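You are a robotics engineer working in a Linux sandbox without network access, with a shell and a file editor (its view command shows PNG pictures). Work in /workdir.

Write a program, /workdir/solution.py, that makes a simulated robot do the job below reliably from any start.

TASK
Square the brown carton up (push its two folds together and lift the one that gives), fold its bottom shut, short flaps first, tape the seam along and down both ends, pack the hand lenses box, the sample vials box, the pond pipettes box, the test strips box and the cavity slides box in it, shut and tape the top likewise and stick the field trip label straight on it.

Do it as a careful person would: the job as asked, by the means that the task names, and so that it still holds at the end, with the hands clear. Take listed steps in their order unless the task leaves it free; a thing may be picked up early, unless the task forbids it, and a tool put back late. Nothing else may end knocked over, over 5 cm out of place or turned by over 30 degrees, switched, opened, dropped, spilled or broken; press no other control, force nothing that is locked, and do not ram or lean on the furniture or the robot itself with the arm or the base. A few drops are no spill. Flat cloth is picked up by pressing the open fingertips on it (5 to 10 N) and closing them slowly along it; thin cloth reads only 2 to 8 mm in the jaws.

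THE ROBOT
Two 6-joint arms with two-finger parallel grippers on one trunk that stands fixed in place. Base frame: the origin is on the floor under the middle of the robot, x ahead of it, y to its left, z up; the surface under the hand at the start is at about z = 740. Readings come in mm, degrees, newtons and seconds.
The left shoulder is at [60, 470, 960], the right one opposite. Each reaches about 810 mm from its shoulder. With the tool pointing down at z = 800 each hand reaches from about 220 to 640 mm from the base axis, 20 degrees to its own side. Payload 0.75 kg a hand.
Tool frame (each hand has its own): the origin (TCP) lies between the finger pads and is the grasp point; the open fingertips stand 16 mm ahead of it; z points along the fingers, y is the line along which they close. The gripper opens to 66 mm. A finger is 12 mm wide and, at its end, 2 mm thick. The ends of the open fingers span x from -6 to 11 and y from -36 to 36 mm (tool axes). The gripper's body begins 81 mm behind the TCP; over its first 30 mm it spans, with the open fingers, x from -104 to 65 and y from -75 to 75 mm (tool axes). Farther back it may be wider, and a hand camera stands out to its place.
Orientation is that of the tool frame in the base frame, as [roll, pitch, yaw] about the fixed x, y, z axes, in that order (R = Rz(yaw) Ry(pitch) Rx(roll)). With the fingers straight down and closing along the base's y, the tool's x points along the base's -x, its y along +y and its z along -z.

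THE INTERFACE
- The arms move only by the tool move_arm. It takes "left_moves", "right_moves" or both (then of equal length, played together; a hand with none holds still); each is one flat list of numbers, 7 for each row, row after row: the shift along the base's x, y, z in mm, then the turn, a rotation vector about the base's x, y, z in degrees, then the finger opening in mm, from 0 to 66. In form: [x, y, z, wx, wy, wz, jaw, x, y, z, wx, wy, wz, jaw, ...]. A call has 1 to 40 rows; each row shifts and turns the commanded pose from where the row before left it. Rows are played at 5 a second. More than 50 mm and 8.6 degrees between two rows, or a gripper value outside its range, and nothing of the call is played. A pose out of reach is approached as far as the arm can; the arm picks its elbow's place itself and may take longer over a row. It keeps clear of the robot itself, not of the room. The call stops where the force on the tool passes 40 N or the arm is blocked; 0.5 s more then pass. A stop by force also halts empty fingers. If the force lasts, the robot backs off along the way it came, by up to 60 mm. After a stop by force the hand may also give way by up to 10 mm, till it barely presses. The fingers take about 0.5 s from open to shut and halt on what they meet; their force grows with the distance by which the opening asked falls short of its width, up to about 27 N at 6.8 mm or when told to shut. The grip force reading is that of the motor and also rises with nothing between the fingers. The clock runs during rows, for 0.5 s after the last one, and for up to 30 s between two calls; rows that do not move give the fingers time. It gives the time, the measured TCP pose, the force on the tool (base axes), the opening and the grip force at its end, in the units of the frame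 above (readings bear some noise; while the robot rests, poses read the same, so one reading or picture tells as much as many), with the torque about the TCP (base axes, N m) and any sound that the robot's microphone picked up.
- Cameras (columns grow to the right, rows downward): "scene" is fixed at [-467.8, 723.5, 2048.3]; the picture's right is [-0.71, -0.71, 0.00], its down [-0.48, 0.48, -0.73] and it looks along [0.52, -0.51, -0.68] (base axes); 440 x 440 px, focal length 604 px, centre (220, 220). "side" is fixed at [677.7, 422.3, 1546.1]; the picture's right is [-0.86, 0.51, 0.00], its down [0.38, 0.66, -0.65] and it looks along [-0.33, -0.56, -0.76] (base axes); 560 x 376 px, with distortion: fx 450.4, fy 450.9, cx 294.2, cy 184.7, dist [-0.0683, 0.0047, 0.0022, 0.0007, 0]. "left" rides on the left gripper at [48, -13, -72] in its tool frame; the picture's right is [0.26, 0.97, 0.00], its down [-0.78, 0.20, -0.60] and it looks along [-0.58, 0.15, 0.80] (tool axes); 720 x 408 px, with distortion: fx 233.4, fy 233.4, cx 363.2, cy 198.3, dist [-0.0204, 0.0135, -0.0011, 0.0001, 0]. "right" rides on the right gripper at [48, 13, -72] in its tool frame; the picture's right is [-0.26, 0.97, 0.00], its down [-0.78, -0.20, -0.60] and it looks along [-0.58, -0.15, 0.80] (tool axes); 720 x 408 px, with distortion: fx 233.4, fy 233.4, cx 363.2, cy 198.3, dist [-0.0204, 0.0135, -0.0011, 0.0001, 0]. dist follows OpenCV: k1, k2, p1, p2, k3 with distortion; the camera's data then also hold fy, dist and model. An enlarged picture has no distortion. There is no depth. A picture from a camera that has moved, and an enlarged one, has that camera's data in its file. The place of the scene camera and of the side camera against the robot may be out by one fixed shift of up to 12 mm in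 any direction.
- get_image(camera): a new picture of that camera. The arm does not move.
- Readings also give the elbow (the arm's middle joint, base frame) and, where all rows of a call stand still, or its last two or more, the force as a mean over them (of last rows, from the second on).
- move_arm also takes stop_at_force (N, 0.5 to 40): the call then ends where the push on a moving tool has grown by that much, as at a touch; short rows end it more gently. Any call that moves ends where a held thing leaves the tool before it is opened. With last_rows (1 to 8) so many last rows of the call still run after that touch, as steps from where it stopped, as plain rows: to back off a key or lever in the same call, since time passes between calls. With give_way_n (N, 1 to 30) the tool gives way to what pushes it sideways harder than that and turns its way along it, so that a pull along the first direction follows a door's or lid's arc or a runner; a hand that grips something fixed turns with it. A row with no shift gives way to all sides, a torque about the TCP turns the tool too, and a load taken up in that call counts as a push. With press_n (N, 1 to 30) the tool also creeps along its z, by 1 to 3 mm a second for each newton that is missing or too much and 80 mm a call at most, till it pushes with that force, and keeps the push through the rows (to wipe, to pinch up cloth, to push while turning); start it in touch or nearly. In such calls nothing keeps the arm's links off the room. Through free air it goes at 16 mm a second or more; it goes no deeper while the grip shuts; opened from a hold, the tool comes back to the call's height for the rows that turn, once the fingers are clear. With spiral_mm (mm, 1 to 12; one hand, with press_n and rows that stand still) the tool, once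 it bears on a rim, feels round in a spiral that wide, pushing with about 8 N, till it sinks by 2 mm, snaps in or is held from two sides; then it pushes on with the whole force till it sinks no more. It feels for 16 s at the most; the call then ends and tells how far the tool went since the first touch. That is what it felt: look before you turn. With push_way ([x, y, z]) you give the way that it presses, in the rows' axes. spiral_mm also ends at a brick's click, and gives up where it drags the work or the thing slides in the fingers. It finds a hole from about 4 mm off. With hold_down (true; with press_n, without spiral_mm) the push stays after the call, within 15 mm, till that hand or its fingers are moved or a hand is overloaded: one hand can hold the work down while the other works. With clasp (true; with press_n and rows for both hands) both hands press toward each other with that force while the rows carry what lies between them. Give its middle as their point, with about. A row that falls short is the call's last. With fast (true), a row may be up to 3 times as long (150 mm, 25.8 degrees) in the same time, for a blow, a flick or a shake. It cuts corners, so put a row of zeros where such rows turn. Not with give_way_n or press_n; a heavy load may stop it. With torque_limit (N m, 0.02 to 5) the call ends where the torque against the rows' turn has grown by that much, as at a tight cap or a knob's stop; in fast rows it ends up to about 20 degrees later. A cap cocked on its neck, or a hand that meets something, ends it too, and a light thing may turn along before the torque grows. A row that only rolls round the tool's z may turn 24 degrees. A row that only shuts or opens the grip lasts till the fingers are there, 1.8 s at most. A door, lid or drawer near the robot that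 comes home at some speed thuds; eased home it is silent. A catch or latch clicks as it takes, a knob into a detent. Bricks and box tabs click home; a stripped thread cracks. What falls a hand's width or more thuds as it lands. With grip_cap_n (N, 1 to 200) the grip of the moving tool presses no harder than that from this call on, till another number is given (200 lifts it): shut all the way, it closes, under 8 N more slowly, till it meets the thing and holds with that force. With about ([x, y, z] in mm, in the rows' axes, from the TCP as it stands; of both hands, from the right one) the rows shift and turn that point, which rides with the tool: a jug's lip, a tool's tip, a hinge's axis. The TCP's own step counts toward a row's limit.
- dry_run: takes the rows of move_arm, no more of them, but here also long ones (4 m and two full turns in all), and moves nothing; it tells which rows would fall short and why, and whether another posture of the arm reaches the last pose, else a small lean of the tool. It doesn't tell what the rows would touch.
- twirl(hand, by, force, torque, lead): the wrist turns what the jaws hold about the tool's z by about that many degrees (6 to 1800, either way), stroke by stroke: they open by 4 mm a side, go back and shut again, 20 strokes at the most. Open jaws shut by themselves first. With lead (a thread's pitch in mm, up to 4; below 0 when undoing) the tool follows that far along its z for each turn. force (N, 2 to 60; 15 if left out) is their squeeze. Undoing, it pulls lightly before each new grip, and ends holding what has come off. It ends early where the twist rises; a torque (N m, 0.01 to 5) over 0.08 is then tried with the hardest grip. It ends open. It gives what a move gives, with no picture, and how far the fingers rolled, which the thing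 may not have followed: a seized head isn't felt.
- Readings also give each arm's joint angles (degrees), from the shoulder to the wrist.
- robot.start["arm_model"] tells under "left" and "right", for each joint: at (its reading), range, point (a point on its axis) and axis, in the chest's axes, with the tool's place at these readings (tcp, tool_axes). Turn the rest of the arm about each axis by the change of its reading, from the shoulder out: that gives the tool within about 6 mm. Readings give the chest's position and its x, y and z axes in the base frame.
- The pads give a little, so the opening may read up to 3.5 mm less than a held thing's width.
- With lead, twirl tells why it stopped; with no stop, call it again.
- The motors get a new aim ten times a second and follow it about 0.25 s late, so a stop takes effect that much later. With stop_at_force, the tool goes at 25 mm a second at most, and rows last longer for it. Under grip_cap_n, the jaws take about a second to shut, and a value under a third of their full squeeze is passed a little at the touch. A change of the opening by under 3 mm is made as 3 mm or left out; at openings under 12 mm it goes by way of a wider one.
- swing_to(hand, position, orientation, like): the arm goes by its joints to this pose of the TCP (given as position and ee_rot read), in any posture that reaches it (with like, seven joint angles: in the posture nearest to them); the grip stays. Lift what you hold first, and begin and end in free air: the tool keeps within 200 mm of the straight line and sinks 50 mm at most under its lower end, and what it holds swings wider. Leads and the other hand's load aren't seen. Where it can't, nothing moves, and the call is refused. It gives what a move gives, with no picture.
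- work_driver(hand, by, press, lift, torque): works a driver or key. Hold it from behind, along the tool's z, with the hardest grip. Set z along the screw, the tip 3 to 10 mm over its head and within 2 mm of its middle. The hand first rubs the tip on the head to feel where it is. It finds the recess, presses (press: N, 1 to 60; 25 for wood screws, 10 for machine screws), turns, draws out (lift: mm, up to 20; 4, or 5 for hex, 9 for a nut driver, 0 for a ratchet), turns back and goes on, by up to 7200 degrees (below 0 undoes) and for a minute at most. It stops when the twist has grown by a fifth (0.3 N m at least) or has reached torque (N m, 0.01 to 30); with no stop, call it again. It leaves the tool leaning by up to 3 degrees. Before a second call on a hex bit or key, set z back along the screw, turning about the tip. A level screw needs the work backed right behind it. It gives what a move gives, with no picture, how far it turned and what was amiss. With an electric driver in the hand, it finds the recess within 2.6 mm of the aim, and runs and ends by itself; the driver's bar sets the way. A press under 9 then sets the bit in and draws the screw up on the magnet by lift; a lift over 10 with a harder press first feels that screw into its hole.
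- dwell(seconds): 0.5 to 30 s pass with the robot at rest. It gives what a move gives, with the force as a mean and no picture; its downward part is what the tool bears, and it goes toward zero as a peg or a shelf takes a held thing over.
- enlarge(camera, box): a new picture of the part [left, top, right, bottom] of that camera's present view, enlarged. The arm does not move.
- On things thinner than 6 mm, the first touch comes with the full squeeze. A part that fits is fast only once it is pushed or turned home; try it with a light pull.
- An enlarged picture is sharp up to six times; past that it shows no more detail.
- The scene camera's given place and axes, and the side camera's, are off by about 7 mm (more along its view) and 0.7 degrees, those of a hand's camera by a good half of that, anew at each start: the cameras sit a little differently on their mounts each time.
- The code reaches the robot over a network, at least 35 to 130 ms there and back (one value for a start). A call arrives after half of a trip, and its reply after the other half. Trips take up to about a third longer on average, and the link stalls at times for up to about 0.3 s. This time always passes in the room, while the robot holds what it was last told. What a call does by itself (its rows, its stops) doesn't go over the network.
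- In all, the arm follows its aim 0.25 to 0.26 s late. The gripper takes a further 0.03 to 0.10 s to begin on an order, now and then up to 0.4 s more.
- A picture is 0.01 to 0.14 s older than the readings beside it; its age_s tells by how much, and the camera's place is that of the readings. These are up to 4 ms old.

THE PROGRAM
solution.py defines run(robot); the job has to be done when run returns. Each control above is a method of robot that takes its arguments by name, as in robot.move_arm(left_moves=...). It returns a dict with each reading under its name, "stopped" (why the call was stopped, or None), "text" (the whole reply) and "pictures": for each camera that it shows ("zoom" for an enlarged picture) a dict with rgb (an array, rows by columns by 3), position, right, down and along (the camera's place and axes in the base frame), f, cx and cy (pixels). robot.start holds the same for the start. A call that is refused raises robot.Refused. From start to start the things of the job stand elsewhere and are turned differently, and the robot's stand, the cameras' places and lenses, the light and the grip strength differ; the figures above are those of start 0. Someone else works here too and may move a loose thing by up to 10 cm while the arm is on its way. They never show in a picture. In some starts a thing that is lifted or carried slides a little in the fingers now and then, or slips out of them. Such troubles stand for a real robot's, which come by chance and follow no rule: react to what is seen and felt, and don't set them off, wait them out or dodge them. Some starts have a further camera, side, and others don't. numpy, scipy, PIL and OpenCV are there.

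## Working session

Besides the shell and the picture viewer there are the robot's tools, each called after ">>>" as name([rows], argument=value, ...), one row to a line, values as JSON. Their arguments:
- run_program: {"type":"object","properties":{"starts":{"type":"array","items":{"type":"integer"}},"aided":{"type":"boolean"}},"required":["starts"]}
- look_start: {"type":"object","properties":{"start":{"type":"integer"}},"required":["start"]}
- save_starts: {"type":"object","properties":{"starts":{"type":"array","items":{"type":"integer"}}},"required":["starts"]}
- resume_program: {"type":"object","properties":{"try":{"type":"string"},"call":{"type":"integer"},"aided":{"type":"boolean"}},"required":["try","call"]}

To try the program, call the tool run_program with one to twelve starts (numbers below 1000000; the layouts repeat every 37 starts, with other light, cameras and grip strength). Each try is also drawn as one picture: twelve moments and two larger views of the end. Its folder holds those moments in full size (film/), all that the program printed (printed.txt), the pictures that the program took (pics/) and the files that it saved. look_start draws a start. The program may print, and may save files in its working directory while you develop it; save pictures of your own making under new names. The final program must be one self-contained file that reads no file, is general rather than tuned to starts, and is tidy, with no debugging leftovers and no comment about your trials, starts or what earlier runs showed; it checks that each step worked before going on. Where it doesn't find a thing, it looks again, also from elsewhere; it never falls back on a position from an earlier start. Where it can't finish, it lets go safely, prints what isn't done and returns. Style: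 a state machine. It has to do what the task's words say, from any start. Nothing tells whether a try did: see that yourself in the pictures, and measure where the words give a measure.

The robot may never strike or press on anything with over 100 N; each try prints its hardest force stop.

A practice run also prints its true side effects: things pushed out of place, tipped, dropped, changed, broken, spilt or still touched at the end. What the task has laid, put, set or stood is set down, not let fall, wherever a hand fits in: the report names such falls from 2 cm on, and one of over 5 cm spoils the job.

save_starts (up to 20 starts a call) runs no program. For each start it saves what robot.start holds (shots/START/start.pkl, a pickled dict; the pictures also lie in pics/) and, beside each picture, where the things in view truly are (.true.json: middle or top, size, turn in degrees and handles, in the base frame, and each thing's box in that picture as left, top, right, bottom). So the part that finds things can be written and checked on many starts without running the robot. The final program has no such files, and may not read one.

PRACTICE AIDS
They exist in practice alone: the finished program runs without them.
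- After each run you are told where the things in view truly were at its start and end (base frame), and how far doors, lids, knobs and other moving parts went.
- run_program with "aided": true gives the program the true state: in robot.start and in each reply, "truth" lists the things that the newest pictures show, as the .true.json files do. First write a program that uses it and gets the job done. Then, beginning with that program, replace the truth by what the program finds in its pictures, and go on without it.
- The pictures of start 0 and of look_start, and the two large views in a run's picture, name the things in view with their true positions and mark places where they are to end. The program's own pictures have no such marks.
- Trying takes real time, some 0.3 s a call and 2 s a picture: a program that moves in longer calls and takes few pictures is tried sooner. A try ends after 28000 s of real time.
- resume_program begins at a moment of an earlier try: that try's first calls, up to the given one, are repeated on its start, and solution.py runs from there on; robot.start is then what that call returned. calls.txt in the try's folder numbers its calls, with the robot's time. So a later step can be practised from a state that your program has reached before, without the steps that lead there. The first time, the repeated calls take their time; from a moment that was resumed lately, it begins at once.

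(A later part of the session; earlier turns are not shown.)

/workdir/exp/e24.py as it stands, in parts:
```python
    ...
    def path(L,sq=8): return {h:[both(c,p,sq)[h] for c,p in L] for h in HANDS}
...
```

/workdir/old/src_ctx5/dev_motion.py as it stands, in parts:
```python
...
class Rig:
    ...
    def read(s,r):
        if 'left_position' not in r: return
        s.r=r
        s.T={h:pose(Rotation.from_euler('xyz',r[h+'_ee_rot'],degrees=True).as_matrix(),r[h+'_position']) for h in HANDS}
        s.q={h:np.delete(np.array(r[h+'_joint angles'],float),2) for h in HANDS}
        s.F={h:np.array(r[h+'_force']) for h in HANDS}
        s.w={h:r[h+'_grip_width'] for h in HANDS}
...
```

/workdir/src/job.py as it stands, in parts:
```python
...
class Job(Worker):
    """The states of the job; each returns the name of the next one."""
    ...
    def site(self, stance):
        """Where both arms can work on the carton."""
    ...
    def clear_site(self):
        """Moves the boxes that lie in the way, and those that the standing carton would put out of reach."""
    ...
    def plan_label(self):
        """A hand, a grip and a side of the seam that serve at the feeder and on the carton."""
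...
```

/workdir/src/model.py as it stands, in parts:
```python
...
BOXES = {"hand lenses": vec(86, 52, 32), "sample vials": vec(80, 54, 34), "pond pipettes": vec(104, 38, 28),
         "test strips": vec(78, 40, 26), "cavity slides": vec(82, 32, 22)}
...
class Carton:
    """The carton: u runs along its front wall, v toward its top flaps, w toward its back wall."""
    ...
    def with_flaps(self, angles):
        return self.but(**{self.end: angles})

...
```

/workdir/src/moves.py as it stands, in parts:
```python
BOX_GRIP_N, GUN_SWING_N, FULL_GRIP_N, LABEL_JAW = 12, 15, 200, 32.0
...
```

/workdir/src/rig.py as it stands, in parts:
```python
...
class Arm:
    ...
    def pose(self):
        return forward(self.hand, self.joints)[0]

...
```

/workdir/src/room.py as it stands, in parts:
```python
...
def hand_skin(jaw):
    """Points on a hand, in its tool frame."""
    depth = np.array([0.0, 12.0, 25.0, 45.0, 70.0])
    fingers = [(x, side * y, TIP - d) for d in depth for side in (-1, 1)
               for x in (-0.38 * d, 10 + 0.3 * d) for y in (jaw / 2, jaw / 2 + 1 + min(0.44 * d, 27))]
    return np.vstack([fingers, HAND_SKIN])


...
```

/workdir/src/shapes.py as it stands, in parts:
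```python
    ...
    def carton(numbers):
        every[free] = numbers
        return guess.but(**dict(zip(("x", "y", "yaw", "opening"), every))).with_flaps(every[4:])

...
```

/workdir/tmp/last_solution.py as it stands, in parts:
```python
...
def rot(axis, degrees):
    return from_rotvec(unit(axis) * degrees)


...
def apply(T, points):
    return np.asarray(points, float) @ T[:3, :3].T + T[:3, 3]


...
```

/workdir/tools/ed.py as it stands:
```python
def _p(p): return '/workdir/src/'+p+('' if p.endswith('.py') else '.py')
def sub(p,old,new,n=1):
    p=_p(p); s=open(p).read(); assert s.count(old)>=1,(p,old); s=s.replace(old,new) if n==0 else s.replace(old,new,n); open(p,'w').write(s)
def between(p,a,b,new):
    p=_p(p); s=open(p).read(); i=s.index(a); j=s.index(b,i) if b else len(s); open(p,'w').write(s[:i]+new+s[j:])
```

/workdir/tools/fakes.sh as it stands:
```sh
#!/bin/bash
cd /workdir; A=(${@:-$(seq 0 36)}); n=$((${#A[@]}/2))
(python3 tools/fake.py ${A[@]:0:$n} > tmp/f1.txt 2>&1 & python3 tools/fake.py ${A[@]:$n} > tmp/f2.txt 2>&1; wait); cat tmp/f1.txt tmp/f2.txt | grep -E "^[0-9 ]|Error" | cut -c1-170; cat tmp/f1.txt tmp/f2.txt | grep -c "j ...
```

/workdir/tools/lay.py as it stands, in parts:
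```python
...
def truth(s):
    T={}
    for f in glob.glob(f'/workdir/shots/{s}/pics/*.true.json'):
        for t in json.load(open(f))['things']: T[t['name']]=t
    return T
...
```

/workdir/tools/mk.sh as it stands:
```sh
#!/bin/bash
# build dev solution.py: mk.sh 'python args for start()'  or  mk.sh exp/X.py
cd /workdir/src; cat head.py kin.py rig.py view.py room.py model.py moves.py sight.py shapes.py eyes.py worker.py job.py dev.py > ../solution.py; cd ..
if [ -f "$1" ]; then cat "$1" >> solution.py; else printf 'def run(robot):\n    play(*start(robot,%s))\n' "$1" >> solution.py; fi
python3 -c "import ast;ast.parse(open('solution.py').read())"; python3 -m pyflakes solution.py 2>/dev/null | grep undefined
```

```bash
cd /workdir && cat tools/fake.py | cut -c1-220
```

```text
# offline dry run of the job with perfect tracking: fake.py START...
import sys; exec(open('/workdir/tools/lib.py').read()); sys.path.insert(0,'/workdir/tools'); from lay import truth
V=len(sys.argv)==2; log=print if V else lambda *a,**k:0; GIVE=GIVE*0; FRICTION=FRICTION*0
class Fake:
    class Refused(Exception): pass
    def __init__(s):
        s.q={h:PARKED[h].copy() for h in HANDS}; s.T={h:forward(h,s.q[h])[0] for h in HANDS}; s.jaw={h:66 for h in HANDS}; s.t=0; s.w=2.3; s.start=s.reply(); s.reset()
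    def reset(s): s.m={h:(99,999) for h in HANDS}
    def reply(s):
        r={'stopped':None,'time_s':s.t,'pictures':{}}
        for h in HANDS:
            q=s.q[h]+sag(h,s.q[h]); T=forward(h,q)[0]
            r.update({h+'_ee_rot':Rotation.from_matrix(T[:3,:3]).as_euler('xyz',degrees=True),h+'_position':T[:3,3],h+'_joint angles':np.insert(q,2,0),h+'_force':np.zeros(3),h+'_grip_width':max(s.jaw[h],s.w),h+'_gripper_
        return r
    def swing_to(s,**k): return s.reply()
    def move_arm(s,**k):
        for h in HANDS:
            for r in np.reshape(k.get(h+'_moves',[]),(-1,7)):
                assert np.linalg.norm(r[:3])<=50 and np.linalg.norm(r[3:6])<=8.6,r
                s.T[h]=pose(from_rotvec(r[3:6])@s.T[h][:3,:3],s.T[h][:3,3]+r[:3]); s.q[h]=nearest_posture(h,s.T[h],s.q[h]); s.jaw[h]=r[6]
                s.m[h]=np.minimum(s.m[h],(joint_margin(s.q[h]),clearance(apply(s.T[h],HAND_SKIN),JOB.things('carton','gun',*[c[0] for c in JOB.carried.values()]))))
        s.t+=.2*max(len(k.get(h+'_moves',[]))/7 for h in HANDS)+.6
        return s.reply()
P=lambda t:pose(rot(Z,t['yaw']),t['centre'])
class FakeEyes:
    def carton(s,g,anywhere=False,**k):
        if not anywhere: return g
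        c=TR.get('brown carton',dict(yaw=-90,centre=(400,-140,743))); return Carton('lying',*apply(P(c),(70,0,0))[:2],c['yaw'],2)
    def box(s,name,g,hid):
        if sys._getframe(4).f_code.co_name=='turn_box':
            a=wrap(bearing('left',g[:3,3])-yaw_of(g),180); print(START,'turned',name,g[:2,3],round(a)); g=shifted(g@pose(rot(Z,a*.65)),15*heading(bearing('left',g[:3,3])))
        ROB.w=BOXES[name][1]-1; return g if g is not None else P(TR.get(name+' box',dict(yaw=0,centre=(450,400,755))))
    def level_thing(s,kind,g):
        ROB.w=22 if kind=='gun' else 0
        return g if g is not None else P(TR.get({'gun':'red tape gun','label':'field trip label'}[kind],dict(yaw=10,centre=(420,-560,769))))
    def mat(s,c): return pose(None,(EDGES_.get(START,214)+178,-200,741))
    def gun_in_hand(s,*a,**k): return vec(23,0,0,0,0)
    def label_in_hand(s,h,p): return p
    def label_at(s,L): return L if L[2,3]>825 else None
    def box_shows(s,*a): return True
    def __getattr__(s,n): return lambda *a,**k:None
def peek(*a): pass
trace_gun=peek_label=peek_box=peek
def failed(job,state,t): print(START,'TROUBLE',state,t); raise Stop
def mark(job,state):
    if V or min(m[0] for m in ROB.m.values())<0 or min(m[1] for m in ROB.m.values())<0: print(START,getattr(job,'prev',''),{h:np.round(m) for h,m in ROB.m.items()},'t%.0f'%ROB.t)
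    ROB.reset(); job.prev=state
    if not state.startswith('tape_') and state!='put_gun_back': ROB.w=2.3
EDGES_=json.load(open('/workdir/tools/edges.json')) if os.path.exists('/workdir/tools/edges.json') else {}; EDGES_={int(k):v for k,v in EDGES_.items()}
if __name__=='__main__':
    for START in map(int,sys.argv[1:]):
        TR=truth(START); ROB=Fake(); JOB=Job(Rig(ROB),FakeEyes())
        try: JOB.run()
        except Stop: pass
```

```bash
cd /workdir && python3 - <<'E'
s=open('tools/fake.py').read()
s=s.replace("r={'stopped':None,","r={'heard':'rip','stopped':None,")
i=s.index("        if sys._getframe(4)"); j=s.index("        ROB.w=BOXES")
s=s[:i]+"        if sys._getframe(4).f_code.co_name=='pull_box': print(START,'pulled',name,g[:2,3])\n"+s[j:]
open('tools/fake.py','w').write(s)
E
(time tools/fakes.sh) 2>&1 | tail -50 | cut -c1-200
```

```text
5 TROUBLE fetch_label no hand can take the label
36

real	2m29.174s
user	4m42.645s
sys	0m0.146s
```

```bash
cd /workdir && cat > tmp/l1.py <<'E'
import sys; exec(open('/workdir/tools/lib.py').read()); sys.path.insert(0,'/workdir/tools'); from lay import truth
P=lambda t:pose(rot(Z,t['yaw']),t['centre'])
out=[]
for s in range(37):
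    TR=truth(s); t=TR.get('field trip label')
    if t: out.append((t['centre'][0],s,t['centre'][1],t['yaw']))
for o in sorted(out): print(o[1],'x%.0f y%.0f yaw%.0f'%(o[0],o[2],o[3]),end=' | ')
print()
fingers=hand_skin(LABEL_JAW)
for _,s,_,_ in sorted(out)[:6]:
  L=P(truth(s)['field trip label'])
  for x in (345,352,360,370,380):
    job=Job(None,None); job.label=L; job.carton=Carton('upright',x,-150,-91.5).with_flaps((90,90,90,90)); job.carton.flaps['bottom'][:]=90
    try: h,g,w=job.plan_label(); r='%s dip%d w%d'%(h,g[0],w)
    except Trouble: r='NONE'
    print(s,x,r,end='; ')
  print()
E
python3 tmp/l1.py
```

```text
5 x511 y-57 yaw-87 | 0 x548 y-128 yaw-90 | 9 x548 y-73 yaw-93 | 19 x548 y-58 yaw-90 | 24 x555 y-47 yaw-96 | 17 x562 y-37 yaw-99 | 34 x563 y-42 yaw-81 | 36 x564 y-102 yaw-73 | 32 x566 y-59 yaw-87 | 22 x571 y-150 yaw-95 | 2 x581 y-153 yaw-95 | 23 x591 y15 yaw-88 | 26 x593 y-46 yaw-93 | 10 x594 y-43 yaw-94 | 35 x595 y-118 yaw-74 | 4 x596 y-66 yaw-79 | 6 x598 y-88 yaw-112 | 8 x598 y-108 yaw-90 | 13 x600 y-123 yaw-90 | 33 x602 y-99 yaw-92 | 20 x603 y-97 yaw-59 | 15 x609 y-108 yaw-86 | 31 x609 y-54 yaw-87 | 21 x611 y-61 yaw-94 | 27 x615 y-77 yaw-103 | 30 x625 y-70 yaw-111 | 29 x630 y-75 yaw-76 | 7 x632 y59 yaw-104 | 3 x635 y-134 yaw-106 | 14 x647 y-103 yaw-77 | 12 x650 y-77 yaw-91 | 1 x651 y80 yaw-100 | 18 x653 y-79 yaw-111 | 16 x663 y-109 yaw-89 | 28 x664 y-135 yaw-104 | 11 x679 y-133 yaw-61 | 25 x685 y-141 yaw-119 | 
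5 345 right dip62 w34; 5 352 right dip62 w34; 5 360 NONE; 5 370 NONE; 5 380 NONE; 
0 345 right dip54 w34; 0 352 right dip54 w34; 0 360 right dip54 w34; 0 370 right dip54 w34; 0 380 right dip62 w34; 
9 345 right dip54 w34; 9 352 right dip54 w34; 9 360 right dip54 w34; 9 370 right dip54 w34; 9 380 NONE; 
19 345 right dip54 w34; 19 352 right dip54 w34; 19 360 right dip54 w34; 19 370 right dip54 w34; 19 380 NONE; 
24 345 right dip54 w34; 24 352 right dip54 w34; 24 360 right dip54 w34; 24 370 right dip54 w34; 24 380 right dip54 w34; 
17 345 right dip54 w34; 17 352 right dip54 w34; 17 360 right dip54 w34; 17 370 right dip54 w34; 17 380 right dip54 w34; 
```

```bash
cd /workdir && cat > tmp/e6.py <<'E'
exec(open('/workdir/tools/ed.py').read())
between('job','    def site(self','    def clear_site(','''    def site(self, stance):
        """Where both arms can work on the carton, between the table's edge and the label's feeder."""
        x = max(322.0, self.edge + 90)
        feeder = apply(self.label, [(-62, -27, 0), (62, -27, 0)])[:, 0].min()
        if stance == "lying":
            return dict(stance=stance, yaw=-90.0, x=min(x + 25, feeder - 130), y=-195.0)
        if stance == "bottom up":
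            return dict(stance=stance, yaw=-90.0, x=x, y=-157 - 0.2 * (x - 322))
        x = max(x, np.clip(feeder - 155, 310 if "tape the top" in self.done else 350, 370))
        return dict(stance=stance, yaw=-91.5, x=x, y=-155 - 0.25 * max(self.edge - 228, 0) if self.boxes else -146.0)

''')
E
python3 tmp/e6.py; tools/fakes.sh 5 9 19 0; tools/mk.sh "halt=8,peek=1"
```

```text
4
```

>>> run_program(starts=[1,4,6,7,9,10], aided=true)

```text
start 1: the program ran to its end; ended at 890 s after 754 calls; force stops 4, the hardest at 48 N; side effects: pond box back bottom is still touched; picture: runs/119_start1/film.png
truly, at the start (base frame, mm): brown carton middle [360.0, -58.0, 743.0], turned -65.0 degrees; hand lenses box middle [466.0, 359.0, 756.0], turned -63.0 degrees; brown carton inside top [324.0, -74.0, 815.0], turned -65.0 degrees; sample vials box middle [312.0, 255.0, 757.0], turned -9.0 degrees; pond pipettes box middle [403.0, 153.0, 754.0], turned 16.0 degrees; test strips box middle [482.0, 235.0, 753.0], turned -13.0 degrees; cavity slides box middle [661.0, 203.0, 751.0], turned -179.0 degrees; field trip label middle [651.0, 80.0, 815.0], turned -100.0 degrees; brown carton left bottom flap middle [275.0, -58.0, 750.0], turned to 0.0 degrees (shut 90.0, open 0.0); brown carton front bottom flap middle [286.0, -92.0, 743.0], turned to 0.0 degrees (shut 90.0, open 0.0); brown carton left wall middle [345.0, -26.0, 750.0], turned to 2.0 degrees (shut 90.0, open 0.0); brown carton left top flap middle [415.0, 6.0, 750.0], turned to 0.0 degrees (shut 90.0, open 0.0); brown carton back bottom flap middle [344.0, -219.0, 752.0], turned to 0.0 degrees (shut 90.0, open 0.0); brown carton front top flap middle [434.0, -24.0, 743.0],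 turned to 0.0 degrees (shut 90.0, open 0.0); brown carton back wall middle [418.0, -185.0, 752.0], turned to 178.0 degrees (shut 90.0, open 0.0); brown carton back top flap middle [492.0, -151.0, 752.0], turned to 0.0 degrees (shut 90.0, open 0.0)
truly, at the end (base frame, mm): brown carton middle [317.0, -182.0, 879.0], turned -90.0 degrees; hand lenses box middle [466.0, 359.0, 756.0], turned -63.0 degrees; brown carton inside top [388.0, -191.0, 918.0], turned -90.0 degrees; sample vials box middle [312.0, 255.0, 757.0], turned -9.0 degrees; pond pipettes box middle [324.0, 352.0, 754.0], turned 156.0 degrees; test strips box middle [482.0, 235.0, 753.0], turned -13.0 degrees; cavity slides box middle [581.0, 238.0, 751.0], turned -179.0 degrees; field trip label middle [651.0, 80.0, 815.0], turned -100.0 degrees; brown carton right bottom flap middle [390.0, -264.0, 903.0], turned to 89.9 degrees (shut 90.0, open 0.0); brown carton left wall middle [389.0, -81.0, 904.0], turned to 87.2 degrees (shut 90.0, open 0.0); brown carton right wall middle [388.0, -289.0, 853.0], turned to 87.2 degrees (shut 90.0, open 0.0); brown carton left top flap middle [390.0, -63.0, 829.0], turned to 0.0 degrees (shut 90.0, open 0.0); brown carton back bottom flap middle [424.0, -199.0, 923.0], turned to 89.9 degrees (shut 90.0, open 0.0); brown carton front bottom flap middle [352.0, -193.0, 923.0], turned to 90.2 degrees (shut 90.0, open 0.0); brown carton left bottom flap middle [387.0, -126.0, 936.0], turned to 89.9 degrees (shut 90.0, open 0.0); brown carton back wall middle [460.0, -189.0, 879.0], turned to 92.8 degrees (shut 90.0, open 0.0)
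truly, parts that move: brown carton left bottom flap turns from 90 (shut) to 0 (open) degrees: 0 at the start, -2.1 to 103.2 on the way, 89.9 at the end; brown carton front bottom flap turns from 90 (shut) to 0 (open) degrees: 0 at the start, -4.9 to 90.4 on the way, 90.2 at the end; brown carton left wall turns from 90 (shut) to 0 (open) degrees: 2 at the start, 2 to 135 on the way, 87.2 at the end; brown carton left top flap turns from 90 (shut) to 0 (open) degrees: 0 at the start, 0 to 0 on the way, 0 at the end; brown carton back bottom flap turns from 90 (shut) to 0 (open) degrees: 0 at the start, -8.6 to 89.9 on the way, 89.9 at the end; brown carton front top flap turns from 90 (shut) to 0 (open) degrees: 0 at the start, -1.3 to 1.4 on the way, 0.1 at the end; brown carton back wall turns from 90 (shut) to 0 (open) degrees: 178 at the start, 45 to 178 on the way, 92.8 at the end; brown carton back top flap turns from 90 (shut) to 0 (open) degrees: 0 at the start, -0.1 to 6.3 on the way, 3.1 at the end
clear_site: no hand gets at the cavity slides box
drag_carton: the flat carton does not follow the hand
drag_carton: the flat carton does not follow the hand
turn_upright: a move fell short: stopped in row 3 (right hand): the force on the tool passed its limit at 48 N (the readings are from after the stop); the commanded pose is now the measured one
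splay_flaps: a move fell short: stopped in row 15 (right hand): the force on the tool passed its limit at 42 N (the readings are from after the stop); the commanded pose is now the measured one
splay_flaps: a move fell short: stopped in row 8 (right hand): the force on the tool passed its limit at 40 N (the readings are from after the stop); the commanded pose is now the measured one
splay_flaps: a move fell short: stopped in row 15 (right hand): the force on the tool passed its limit at 46 N (the readings are from after the stop); the commanded pose is now the measured one

start 4: the program ran to its end; ended at 929 s after 677 calls; force stops 0; side effects: none; picture: runs/119_start4/film.png
truly, at the start (base frame, mm): brown carton middle [386.0, -146.0, 743.0], turned -72.0 degrees; hand lenses box middle [314.0, 55.0, 756.0], turned 19.0 degrees; brown carton inside top [348.0, -158.0, 815.0], turned -72.0 degrees; sample vials box middle [539.0, 153.0, 757.0], turned 14.0 degrees; pond pipettes box middle [361.0, 176.0, 754.0], turned 9.0 degrees; test strips box middle [380.0, 287.0, 753.0], turned 52.0 degrees; cavity slides box middle [492.0, 39.0, 751.0], turned -151.0 degrees; field trip label middle [596.0, -66.0, 815.0], turned -79.0 degrees; brown carton back bottom flap middle [351.0, -304.0, 752.0], turned to 0.0 degrees (shut 90.0, open 0.0); brown carton back wall middle [429.0, -279.0, 752.0], turned to 178.0 degrees (shut 90.0, open 0.0); brown carton front bottom flap middle [308.0, -170.0, 743.0], turned to 0.0 degrees (shut 90.0, open 0.0); brown carton left bottom flap middle [301.0, -136.0, 750.0], turned to 0.0 degrees (shut 90.0, open 0.0); brown carton left wall middle [375.0, -112.0, 750.0], turned to 2.0 degrees (shut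 90.0, open 0.0); brown carton back top flap middle [506.0, -254.0, 752.0], turned to 0.0 degrees (shut 90.0, open 0.0); brown carton front top flap middle [463.0, -121.0, 743.0], turned to 0.0 degrees (shut 90.0, open 0.0); brown carton left top flap middle [449.0, -88.0, 750.0], turned to 0.0 degrees (shut 90.0, open 0.0)
truly, at the end (base frame, mm): brown carton middle [439.0, -136.0, 789.0], turned -90.0 degrees; hand lenses box middle [366.0, -98.0, 765.0], turned 180.0 degrees; brown carton inside top [367.0, -136.0, 749.0], turned -90.0 degrees; sample vials box middle [366.0, -168.0, 765.0], turned -178.0 degrees; pond pipettes box middle [366.0, 146.0, 759.0], turned 6.0 degrees; test strips box middle [380.0, 287.0, 753.0], turned 52.0 degrees; cavity slides box middle [269.0, 313.0, 751.0], turned 145.0 degrees; field trip label middle [596.0, -66.0, 815.0], turned -79.0 degrees; brown carton right top flap middle [369.0, -268.0, 858.0], turned to -38.8 degrees (shut 90.0, open 0.0); red tape gun middle [392.0, -566.0, 769.0], turned -3.0 degrees; brown carton right wall middle [368.0, -246.0, 789.0], turned to 88.0 degrees (shut 90.0, open 0.0); brown carton back top flap middle [274.0, -142.0, 863.0], turned to -36.7 degrees (shut 90.0, open 0.0); brown carton right bottom flap middle [366.0, -210.0, 747.0], turned to 89.8 degrees (shut 90.0, open 0.0); brown carton front top flap middle [466.0, -136.0, 857.0], turned to -50.6 degrees (shut 90.0, open 0.0)
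truly, parts that move: brown carton back bottom flap turns from 90 (shut) to 0 (open) degrees: 0 at the start, -10.2 to 90.2 on the way, 90.1 at the end; brown carton back wall turns from 90 (shut) to 0 (open) degrees: 178 at the start, 45 to 178 on the way, 92 at the end; brown carton front bottom flap turns from 90 (shut) to 0 (open) degrees: 0 at the start, -4.1 to 90.4 on the way, 90.2 at the end; brown carton left bottom flap turns from 90 (shut) to 0 (open) degrees: 0 at the start, -0.5 to 104.6 on the way, 89.8 at the end; brown carton left wall turns from 90 (shut) to 0 (open) degrees: 2 at the start, 2 to 135 on the way, 88 at the end; brown carton back top flap turns from 90 (shut) to 0 (open) degrees: 0 at the start, -74.5 to 5.7 on the way, -36.7 at the end; brown carton front top flap turns from 90 (shut) to 0 (open) degrees: 0 at the start, -99.9 to 1.9 on the way, -50.6 at the end; brown carton left top flap turns from 90 (shut) to 0 (open) degrees: 0 at the start, -59.3 to 0 on the way, -28.8 at the end
drag_carton: the flat carton does not follow the hand
pack_boxes: the pond pipettes box is not where it was
pack_boxes: the pond pipettes box is not in the jaws
pack_boxes: the pond pipettes box is not in the jaws
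pack_boxes: the pond pipettes box is not in the jaws
pack_boxes: the pond pipettes box is not in the jaws
pack_boxes: the pond pipettes box is not in the jaws
Not done: pack the pond pipettes box, pack the test strips box, pack the cavity slides box, fold the top shut, tape the top, stick the label on straight

start 6: the program ran to its end; ended at 515 s after 383 calls; force stops 0; side effects: none; picture: runs/119_start6/film.png
truly, at the start (base frame, mm): brown carton middle [358.0, -195.0, 743.0], turned -96.0 degrees; hand lenses box middle [368.0, 31.0, 756.0], turned 90.0 degrees; brown carton inside top [319.0, -191.0, 815.0], turned -96.0 degrees; sample vials box middle [491.0, 51.0, 757.0], turned 72.0 degrees; pond pipettes box middle [417.0, 201.0, 754.0], turned 137.0 degrees; test strips box middle [288.0, 131.0, 753.0], turned 90.0 degrees; cavity slides box middle [293.0, 253.0, 751.0], turned -77.0 degrees; field trip label middle [598.0, -88.0, 815.0], turned -112.0 degrees; brown carton left wall middle [362.0, -160.0, 750.0], turned to 2.0 degrees (shut 90.0, open 0.0); brown carton left top flap middle [439.0, -169.0, 750.0], turned to 0.0 degrees (shut 90.0, open 0.0); brown carton left bottom flap middle [285.0, -152.0, 750.0], turned to 0.0 degrees (shut 90.0, open 0.0); brown carton front top flap middle [439.0, -204.0, 743.0], turned to 0.0 degrees (shut 90.0, open 0.0); brown carton front bottom flap middle [277.0, -186.0, 743.0], turned to 0.0 degrees (shut 90.0, open 0.0); brown carton back wall middle [342.0, -334.0, 752.0], turned to 178.0 degrees (shut 90.0, open 0.0); brown carton back top flap middle [423.0, -344.0, 752.0], turned to 0.0 degrees (shut 90.0, open 0.0); brown carton back bottom flap middle [262.0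, -325.0, 752.0], turned to 0.0 degrees (shut 90.0, open 0.0)
truly, at the end (base frame, mm): brown carton middle [254.0, -155.0, 858.0], turned -89.0 degrees; hand lenses box middle [351.0, 353.0, 756.0], turned 159.0 degrees; brown carton inside top [326.0, -153.0, 898.0], turned -89.0 degrees; sample vials box middle [513.0, 355.0, 757.0], turned 166.0 degrees; pond pipettes box middle [417.0, 201.0, 754.0], turned 137.0 degrees; test strips box middle [513.0, 233.0, 753.0], turned 153.0 degrees; cavity slides box middle [293.0, 253.0, 751.0], turned -77.0 degrees; field trip label middle [598.0, -88.0, 815.0], turned -112.0 degrees; brown carton front bottom flap middle [290.0, -154.0, 903.0], turned to 90.3 degrees (shut 90.0, open 0.0); brown carton back bottom flap middle [362.0, -159.0, 904.0], turned to 90.2 degrees (shut 90.0, open 0.0); brown carton left bottom flap middle [323.0, -85.0, 900.0], turned to 89.9 degrees (shut 90.0, open 0.0); brown carton right bottom flap middle [328.0, -227.0, 900.0], turned to 89.9 degrees (shut 90.0, open 0.0); brown carton back wall middle [398.0, -158.0, 858.0], turned to 92.5 degrees (shut 90.0, open 0.0); brown carton left wall middle [324.0, -49.0, 858.0], turned to 87.5 degrees (shut 90.0, open 0.0); brown carton right wall middle [328.0, -263.0, 858.0], turned to 87.5 degrees (shut 90.0, open 0.0); brown carton front top flap middle [253.0, -155.0, 777.0], turned to -1.1 degrees (shut 90.0, open 0.0)
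truly, parts that move: brown carton left wall turns from 90 (shut) to 0 (open) degrees: 2 at the start, 2 to 135 on the way, 87.5 at the end; brown carton left top flap turns from 90 (shut) to 0 (open) degrees: 0 at the start, 0 to 0 on the way, 0 at the end; brown carton left bottom flap turns from 90 (shut) to 0 (open) degrees: 0 at the start, 0 to 105.3 on the way, 89.9 at the end; brown carton front top flap turns from 90 (shut) to 0 (open) degrees: 0 at the start, -1.1 to 3 on the way, -1.1 at the end; brown carton front bottom flap turns from 90 (shut) to 0 (open) degrees: 0 at the start, -4.7 to 90.4 on the way, 90.3 at the end; brown carton back wall turns from 90 (shut) to 0 (open) degrees: 178 at the start, 45 to 178 on the way, 92.5 at the end; brown carton back top flap turns from 90 (shut) to 0 (open) degrees: 0 at the start, -0.1 to 6 on the way, 1.7 at the end; brown carton back bottom flap turns from 90 (shut) to 0 (open) degrees: 0 at the start, -7 to 90.3 on the way, 90.2 at the end
put_gun_back: a move fell short: stopped in row 11 (right hand): the held thing left the tool; the commanded pose is now the measured one
fetch_gun: the gun is not to be seen
take_stock: the left hand has no free way
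take_stock: the left hand has no free way
take_stock: the left hand has no free way
take_stock: the left hand has no free way
take_stock: the left hand has no free way
take_stock: the left hand has no free way
give_up: the left hand has no free way

start 7: the program ran to its end; ended at 1582 s after 1129 calls; force stops 3, the hardest at 54 N; side effects: none; picture: runs/119_start7/film.png
truly, at the start (base frame, mm): brown carton middle [408.0, -100.0, 743.0], turned -104.0 degrees; hand lenses box middle [546.0, 43.0, 756.0], turned -86.0 degrees; brown carton inside top [370.0, -91.0, 815.0], turned -104.0 degrees; sample vials box middle [409.0, 133.0, 757.0], turned -12.0 degrees; pond pipettes box middle [219.0, 67.0, 755.0], turned -99.0 degrees; test strips box middle [285.0, 196.0, 753.0], turned 101.0 degrees; cavity slides box middle [420.0, 255.0, 751.0], turned -62.0 degrees; field trip label middle [632.0, 59.0, 815.0], turned -104.0 degrees; brown carton left bottom flap middle [342.0, -48.0, 750.0], turned to 0.0 degrees (shut 90.0, open 0.0); brown carton front bottom flap middle [329.0, -81.0, 743.0], turned to 0.0 degrees (shut 90.0, open 0.0); brown carton back bottom flap middle [296.0, -217.0, 752.0], turned to 0.0 degrees (shut 90.0, open 0.0); brown carton left wall middle [417.0, -66.0, 750.0], turned to 2.0 degrees (shut 90.0, open 0.0); brown carton back wall middle [375.0, -236.0, 752.0], turned to 178.0 degrees (shut 90.0, open 0.0); brown carton right bottom flap middle [291.0, -252.0, 746.0], turned to -0.0 degrees (shut 90.0, open 0.0); brown carton right wall middle [366.0, -270.0, 746.0], turned to 2.0 degrees (shut 90.0, open 0.0); brown carton left top flap middle [492.0, -85.0, 750.0], turned to 0.0 degrees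 (shut 90.0, open 0.0)
truly, at the end (base frame, mm): brown carton middle [436.0, -153.0, 789.0], turned -93.0 degrees; hand lenses box middle [367.0, -113.0, 764.0], turned 177.0 degrees; brown carton inside top [364.0, -149.0, 749.0], turned -93.0 degrees; sample vials box middle [363.0, -186.0, 765.0], turned 178.0 degrees; pond pipettes box middle [359.0, -151.0, 796.0], turned 177.0 degrees; test strips box middle [353.0, -102.0, 794.0], turned 176.0 degrees; cavity slides box middle [346.0, -203.0, 794.0], turned 177.0 degrees; field trip label middle [398.0, -156.0, 837.0], turned 176.0 degrees; red tape gun middle [426.0, -492.0, 769.0], turned 16.0 degrees; brown carton right top flap middle [359.0, -223.0, 831.0], turned to 89.8 degrees (shut 90.0, open 0.0); brown carton right wall middle [358.0, -258.0, 789.0], turned to 87.5 degrees (shut 90.0, open 0.0); brown carton back top flap middle [328.0, -153.0, 834.0], turned to 90.2 degrees (shut 90.0, open 0.0); brown carton front top flap middle [400.0, -151.0, 835.0], turned to 90.0 degrees (shut 90.0, open 0.0); brown carton right bottom flap middle [359.0, -223.0, 747.0], turned to 89.7 degrees (shut 90.0, open 0.0)
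truly, parts that move: brown carton left bottom flap turns from 90 (shut) to 0 (open) degrees: 0 at the start, -0.7 to 104.7 on the way, 89.7 at the end; brown carton front bottom flap turns from 90 (shut) to 0 (open) degrees: 0 at the start, -3.3 to 90.4 on the way, 90 at the end; brown carton back bottom flap turns from 90 (shut) to 0 (open) degrees: 0 at the start, -9.1 to 90.1 on the way, 90 at the end; brown carton left wall turns from 90 (shut) to 0 (open) degrees: 2 at the start, 2 to 135 on the way, 87.5 at the end; brown carton back wall turns from 90 (shut) to 0 (open) degrees: 178 at the start, 45 to 178 on the way, 92.5 at the end; brown carton right bottom flap turns from 90 (shut) to 0 (open) degrees: -0 at the start, -0 to 108.7 on the way, 89.7 at the end; brown carton right wall turns from 90 (shut) to 0 (open) degrees: 2 at the start, 2 to 135 on the way, 87.5 at the end; brown carton left top flap turns from 90 (shut) to 0 (open) degrees: 0 at the start, -59.6 to 108.7 on the way, 89.8 at the end
clear_site: a move fell short: stopped in row 6 (left hand): the held thing left the tool; the commanded pose is now the measured one
clear_site: a move fell short: stopped in row 1 (right hand): the force on the tool passed its limit at 54 N (the readings are from after the stop); the commanded pose is now the measured one
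open_carton: a move fell short: stopped in row 2 (right hand): the force on the tool passed its limit at 40 N (the readings are from after the stop); the commanded pose is now the measured one
drag_carton: a move fell short: stopped in row 3 (right hand): the force on the tool passed its limit at 40 N (the readings are from after the stop); the commanded pose is now the measured one
pack_boxes: a move fell short: stopped in row 6 (left hand): the held thing left the tool; the commanded pose is now the measured one
pack_boxes: the test strips box is not where it was
fetch_gun: the gun does not show in the jaws
The job is done.

start 9: the program ran to its end; ended at 1322 s after 956 calls; force stops 0; side effects: none; picture: runs/119_start9/film.png
truly, at the start (base frame, mm): brown carton middle [371.0, -153.0, 743.0], turned -73.0 degrees; hand lenses box middle [351.0, 74.0, 756.0], turned -146.0 degrees; brown carton inside top [333.0, -164.0, 815.0], turned -73.0 degrees; sample vials box middle [476.0, 155.0, 757.0], turned -154.0 degrees; pond pipettes box middle [451.0, 321.0, 754.0], turned -28.0 degrees; test strips box middle [287.0, 205.0, 753.0], turned -30.0 degrees; cavity slides box middle [600.0, 100.0, 751.0], turned 0.0 degrees; field trip label middle [548.0, -73.0, 815.0], turned -93.0 degrees; brown carton left bottom flap middle [287.0, -141.0, 750.0], turned to 0.0 degrees (shut 90.0, open 0.0); brown carton left wall middle [361.0, -119.0, 750.0], turned to 2.0 degrees (shut 90.0, open 0.0); brown carton front bottom flap middle [293.0, -176.0, 743.0], turned to 0.0 degrees (shut 90.0, open 0.0); brown carton left top flap middle [435.0, -97.0, 750.0], turned to 0.0 degrees (shut 90.0, open 0.0); brown carton front top flap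 middle [449.0, -129.0, 743.0], turned to 0.0 degrees (shut 90.0, open 0.0); brown carton back bottom flap middle [334.0, -310.0, 752.0], turned to 0.0 degrees (shut 90.0, open 0.0); brown carton back wall middle [412.0, -287.0, 752.0], turned to 178.0 degrees (shut 90.0, open 0.0); brown carton right bottom flap middle [348.0, -343.0, 746.0], turned to -0.0 degrees (shut 90.0, open 0.0)
truly, at the end (base frame, mm): brown carton middle [437.0, -147.0, 789.0], turned -96.0 degrees; hand lenses box middle [369.0, -99.0, 765.0], turned 174.0 degrees; brown carton inside top [365.0, -140.0, 749.0], turned -96.0 degrees; sample vials box middle [360.0, -167.0, 765.0], turned 174.0 degrees; pond pipettes box middle [361.0, -143.0, 793.0], turned -6.0 degrees; test strips box middle [355.0, -90.0, 794.0], turned 174.0 degrees; cavity slides box middle [345.0, -187.0, 795.0], turned 174.0 degrees; field trip label middle [398.0, -144.0, 837.0], turned -5.0 degrees; red tape gun middle [375.0, -538.0, 769.0], turned 10.0 degrees; brown carton right top flap middle [357.0, -213.0, 831.0], turned to 90.0 degrees (shut 90.0, open 0.0); brown carton right wall middle [354.0, -249.0, 789.0], turned to 87.7 degrees (shut 90.0, open 0.0); brown carton back top flap middle [329.0, -142.0, 834.0], turned to 90.2 degrees (shut 90.0, open 0.0); brown carton front top flap middle [401.0, -143.0, 834.0], turned to 90.3 degrees (shut 90.0, open 0.0); brown carton right bottom flap middle [357.0, -213.0, 747.0], turned to 89.7 degrees (shut 90.0, open 0.0)
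truly, parts that move: brown carton left bottom flap turns from 90 (shut) to 0 (open) degrees: 0 at the start, 0 to 103.4 on the way, 89.7 at the end; brown carton left wall turns from 90 (shut) to 0 (open) degrees: 2 at the start, 2 to 135 on the way, 87.7 at the end; brown carton front bottom flap turns from 90 (shut) to 0 (open) degrees: 0 at the start, -5.3 to 90.4 on the way, 90 at the end; brown carton left top flap turns from 90 (shut) to 0 (open) degrees: 0 at the start, -58.4 to 109.4 on the way, 89.9 at the end; brown carton front top flap turns from 90 (shut) to 0 (open) degrees: 0 at the start, -104.6 to 90.3 on the way, 90.3 at the end; brown carton back bottom flap turns from 90 (shut) to 0 (open) degrees: 0 at the start, -9.6 to 90.3 on the way, 90 at the end; brown carton back wall turns from 90 (shut) to 0 (open) degrees: 178 at the start, 45 to 178 on the way, 92.3 at the end; brown carton right bottom flap turns from 90 (shut) to 0 (open) degrees: -0 at the start, -0 to 112.2 on the way, 89.7 at the end
check_tape: there is no tape on the left wall
The job is done.

start 10: the program ran to its end; ended at 713 s after 563 calls; force stops 0; side effects: none; picture: runs/119_start10/film.png
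truly, at the start (base frame, mm): brown carton middle [386.0, -222.0, 743.0], turned -90.0 degrees; hand lenses box middle [260.0, 22.0, 756.0], turned 110.0 degrees; brown carton inside top [347.0, -222.0, 815.0], turned -90.0 degrees; sample vials box middle [495.0, 161.0, 757.0], turned -101.0 degrees; pond pipettes box middle [245.0, 262.0, 754.0], turned 32.0 degrees; test strips box middle [484.0, 49.0, 753.0], turned 128.0 degrees; cavity slides box middle [401.0, 137.0, 751.0], turned 87.0 degrees; field trip label middle [594.0, -43.0, 815.0], turned -94.0 degrees; brown carton back wall middle [387.0, -362.0, 752.0], turned to 178.0 degrees (shut 90.0, open 0.0); brown carton back top flap middle [468.0, -362.0, 752.0], turned to 0.0 degrees (shut 90.0, open 0.0); brown carton back bottom flap middle [305.0, -362.0, 752.0], turned to 0.0 degrees (shut 90.0, open 0.0); brown carton left wall middle [386.0, -187.0, 750.0], turned to 2.0 degrees (shut 90.0, open 0.0); brown carton front top flap middle [468.0, -222.0, 743.0], turned to 0.0 degrees (shut 90.0, open 0.0); brown carton front bottom flap middle [305.0, -222.0, 743.0], turned to 0.0 degrees (shut 90.0, open 0.0); brown carton left top flap middle [464.0, -186.0, 750.0], turned to 0.0 degrees (shut 90.0, open 0.0); brown carton left bottom flap middle [309.0, -187.0, 750.0], turned to 0.0 degrees (shut 90.0, open 0.0)
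truly, at the end (base frame, mm): brown carton middle [265.0, -153.0, 858.0], turned -89.0 degrees; hand lenses box middle [392.0, 271.0, 756.0], turned 150.0 degrees; brown carton inside top [337.0, -151.0, 898.0], turned -89.0 degrees; sample vials box middle [515.0, 190.0, 757.0], turned 148.0 degrees; pond pipettes box middle [245.0, 262.0, 754.0], turned 32.0 degrees; test strips box middle [511.0, 311.0, 753.0], turned 161.0 degrees; cavity slides box middle [352.0, 191.0, 751.0], turned 137.0 degrees; field trip label middle [594.0, -43.0, 815.0], turned -94.0 degrees; brown carton right bottom flap middle [339.0, -223.0, 901.0], turned to 87.2 degrees (shut 90.0, open 0.0); brown carton right wall middle [339.0, -259.0, 858.0], turned to 89.5 degrees (shut 90.0, open 0.0); red tape gun middle [417.0, -610.0, 769.0], turned -1.0 degrees; brown carton front bottom flap middle [293.0, -152.0, 926.0], turned to 52.2 degrees (shut 90.0, open 0.0); brown carton back bottom flap middle [381.0, -151.0, 926.0], turned to 51.4 degrees (shut 90.0, open 0.0); brown carton right top flap middle [339.0, -259.0, 781.0], turned to -0.0 degrees (shut 90.0, open 0.0); brown carton back wall middle [409.0, -151.0, 858.0], turned to 90.5 degrees (shut 90.0, open 0.0); brown carton left bottom flap middle [335.0, -81.0, 901.0], turned to 87.2 degrees (shut 90.0, open 0.0)
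truly, parts that move: brown carton back wall turns from 90 (shut) to 0 (open) degrees: 178 at the start, 45 to 178 on the way, 90.5 at the end; brown carton back top flap turns from 90 (shut) to 0 (open) degrees: 0 at the start, -0.3 to 6.5 on the way, 0.7 at the end; brown carton back bottom flap turns from 90 (shut) to 0 (open) degrees: 0 at the start, -6.4 to 89.2 on the way, 51.4 at the end; brown carton left wall turns from 90 (shut) to 0 (open) degrees: 2 at the start, 2 to 135 on the way, 89.5 at the end; brown carton front top flap turns from 90 (shut) to 0 (open) degrees: 0 at the start, 0 to 2.9 on the way, 1.9 at the end; brown carton front bottom flap turns from 90 (shut) to 0 (open) degrees: 0 at the start, -2.7 to 90.3 on the way, 52.2 at the end; brown carton left top flap turns from 90 (shut) to 0 (open) degrees: 0 at the start, 0 to 0 on the way, 0 at the end; brown carton left bottom flap turns from 90 (shut) to 0 (open) degrees: 0 at the start, 0 to 104.9 on the way, 87.2 at the end
fetch_gun: the gun does not show in the jaws
fetch_gun: the gun does not show in the jaws
fetch_gun: the gun does not show in the jaws
fetch_gun: the gun does not show in the jaws
fetch_gun: the gun does not show in the jaws
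fetch_gun: the gun does not show in the jaws
Not done: tape the bottom, pack the hand lenses box, pack the sample vials box, pack the pond pipettes box, pack the test strips box, pack the cavity slides box, fold the top shut, tape the top, stick the label on straight
```

```bash
cd /workdir; grep -n "hang\|TROUBLE\|red tape" runs/119_start10/log.txt | cut -c1-170 | head -30; sed -n '/def gun_in_hand/,/def box_in_hand/p' src/eyes.py; sed -n '/def first_good/,/def carton/p' src/eyes.py; grep -n "def fit_gun_in_hand" -A22 src/shapes.py; grep -n "hang\|TROUBLE" runs/119_start7/log.txt | cut -c1-170 | tail -22
```

```text
9:   red tape gun #32 LRLRLR 395 0.65 d0.7 [ 370.  -601.3  769.     3.4] | err [-9.  -1.3  0.   0.4] 
65:   red tape gun #239 LRscsi 326 0.94 d1.0 [ 367.9 -602.5  769.     2.8] | err [-2.6 -0.7  0.   0.3] 
66:   hang #251 LRscsi 199 0.34 d1.1 None
67:!! TROUBLE fetch_gun 251 the gun does not show in the jaws
83:   red tape gun #299 LRscsi 335 0.90 d1.0 [ 375.  -604.1  769.     2.2] | err [-2.4 -1.2  0.   0.6] 
84:   hang #311 LRscsi 196 0.34 d1.2 None
85:!! TROUBLE fetch_gun 311 the gun does not show in the jaws
101:   red tape gun #359 LRscsi 336 0.90 d1.0 [ 382.3 -607.1  769.     0.3] | err [-2.1 -1.1  0.   0.7] 
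102:   hang #371 LRscsi 159 0.28 d1.1 None
103:!! TROUBLE fetch_gun 371 the gun does not show in the jaws
119:   red tape gun #419 LRscsi 335 0.91 d1.0 [ 388.7 -606.9  769.     0.6] | err [-1.7 -0.9  0.  -0. ] 
120:   hang #431 LRscsi 159 0.28 d1.1 None
121:!! TROUBLE fetch_gun 431 the gun does not show in the jaws
137:   red tape gun #479 LRscsi 330 0.91 d1.0 [ 393.3 -606.6  769.     0.7] | err [-2.1 -0.6  0.   0.1] 
138:   hang #491 LRscsi 180 0.31 d1.2 None
139:!! TROUBLE fetch_gun 491 the gun does not show in the jaws
155:   red tape gun #539 LRscsi 343 0.91 d1.0 [ 399.5 -610.   769.    -0.7] | err [-1.9 -0.9  0.   0.8] 
156:   hang #551 LRscsi 161 0.28 d1.3 None
157:!! TROUBLE fetch_gun 551 the gun does not show in the jaws
    def gun_in_hand(self, guess, unsure=False):
        """The numbers of how the gun hangs in the right jaws."""
        tool = self.rig.right.pose
        self.glance(apply(tool, (20, 0, 100)), 380)
        doubts = ((12, 4, 2, 6, 3), 20.0) if unsure else ((3, 4, 1, 3, 1.5), 12.0)
        fit = fit_gun_in_hand(self.seen, tool, guess, *doubts)
        for by in (-12, 12, -26, -42) if unsure else ():
            other = fit_gun_in_hand(self.seen, tool, np.add(guess, (by, 0, 0, 0, 0)), *doubts)
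            if other.hits > 1.25 * fit.hits:
                fit = fit_gun_in_hand(self.seen, tool, other.numbers, *doubts)
        fit = self.first_good([fit], 40, 0.35, 2.5)
        return fit and fit.numbers

    def box_in_hand(self, hand, name, held):
    def first_good(self, fits, hits, share, doubt):
        """The first of these fits that has met enough of its outline to be sure of its place."""
        for fit in fits:
            self.last = fit  # dev
            if fit.hits >= hits and fit.share >= share and fit.doubts[:3].max() <= doubt:
                return fit
        return None

    def carton(self, guess, anywhere=False, opening=4.0, flaps=8.0, share=0.55, doubt=1.6):
131:def fit_gun_in_hand(views, tool, guess, spread, reach):
132-    """Fits how the gun hangs in the jaws: its swing, its pitch, its twist and how far it has slid along and across."""
133-    def shape(numbers):
134-        G = tool @ gun_in_hand(*numbers)
135-        red, roll, plate = (moved(blocks, G) for blocks in (GUN_HANDLE + GUN_HUB, GUN_ROLL, GUN_PLATE))
136-        return [("red", red, roll + plate), ("tape", roll, red[:2] + plate)]
137-
138-    return Fit(views, shape, guess, spread, reach, 4.0)
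139-
140-
141-def fit_box_in_hand(views, name, T):
142-    """Fits how far a held box has tipped and slid in the jaws from the pose T."""
143-    def shape(numbers):
144-        place = T @ pose(rot(Y, numbers[0]), numbers[1:])
145-        return [(name, *(moved(blocks, place) for blocks in box_looks(name)))]
146-
147-    return Fit(views, shape, np.zeros(4), (6, 10, 1.5, 4), 14.0, 4.0)
148-
149-
150-def fit_label_in_hand(views, T):
151-    """Fits how a held label is turned and shifted from the pose T, and how far it droops."""
152-    def slid(numbers):
153-        return placed(rot(Z, numbers[0]), LABEL_PINCH, LABEL_PINCH + (numbers[1], numbers[2], 0))
19:!! TROUBLE clear_site 47 a move fell short: stopped in row 6 (left hand): the held thing left the tool; the commanded pose is now the measured one
42:!! TROUBLE clear_site 123 a move fell short: stopped in row 1 (right hand): the force on the tool passed its limit at 54 N (the readings are from after the stop); the 
74:!! TROUBLE open_carton 241 a move fell short: stopped in row 2 (right hand): the force on the tool passed its limit at 40 N (the readings are from after the stop); the
89:!! TROUBLE drag_carton 281 a move fell short: stopped in row 3 (right hand): the force on the tool passed its limit at 40 N (the readings are from after the stop); the
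130:   hang #448 LRscsi 243 0.49 d0.8 [18.7 -0.4  1.3  7.4 -1.5] | true [18.4  0.4] roller err [ 0.4 -3.2 -1. ]
131:   hang #453 LRscsi 242 0.49 d0.7 [18.7 -0.3  1.4  7.3 -1.8] | true [18.7 -0.2] roller err [ 0.2 -0.4 -0.5]
134:   hang #458 Rscsi 262 0.65 d0.8 [18.8 -0.7  2.2  5.6 -1.4] | true [18.7 -0.1] roller err [ 1.5 -0.2 -1.1]
152:   hang #478 Rscsi 271 0.68 d0.6 [18.5 -0.2  2.1  8.5 -0.8] | true [18.5 -0.1] roller err [ 1.2  0.7 -0.4]
169:   hang #495 LRscsi 256 0.51 d0.7 [18.7  5.9  1.6  8.2 -0.8] | true [17.5  6.6] roller err [ 3.8 -1.6 -3.6]
216:!! TROUBLE pack_boxes 630 a move fell short: stopped in row 6 (left hand): the held thing left the tool; the commanded pose is now the measured one
256:!! TROUBLE pack_boxes 748 the test strips box is not where it was
310:   hang #931 LRscsi 207 0.23 d0.9 None
311:!! TROUBLE fetch_gun 931 the gun does not show in the jaws
323:   hang #979 LRscsi 206 0.41 d1.0 [20.5 -0.5  2.5  6.2 -0.4]
324:   hang #984 LRscsi 191 0.40 d0.8 [20.4 -0.6  2.3  6.2 -0.5]
327:   hang #989 Rscsi 245 0.71 d0.9 [21.  -1.3  2.4  6.   0.3]
342:   hang #1006 Rscsi 264 0.67 d0.6 [21.7 -0.4  2.3  7.8  0.9]
359:   hang #1023 LRscsi 282 0.56 d0.6 [22.5  6.2  1.5  6.3  0.9] | true [20.6  6.5] roller err [ 5.2  0.  -3.3]
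```

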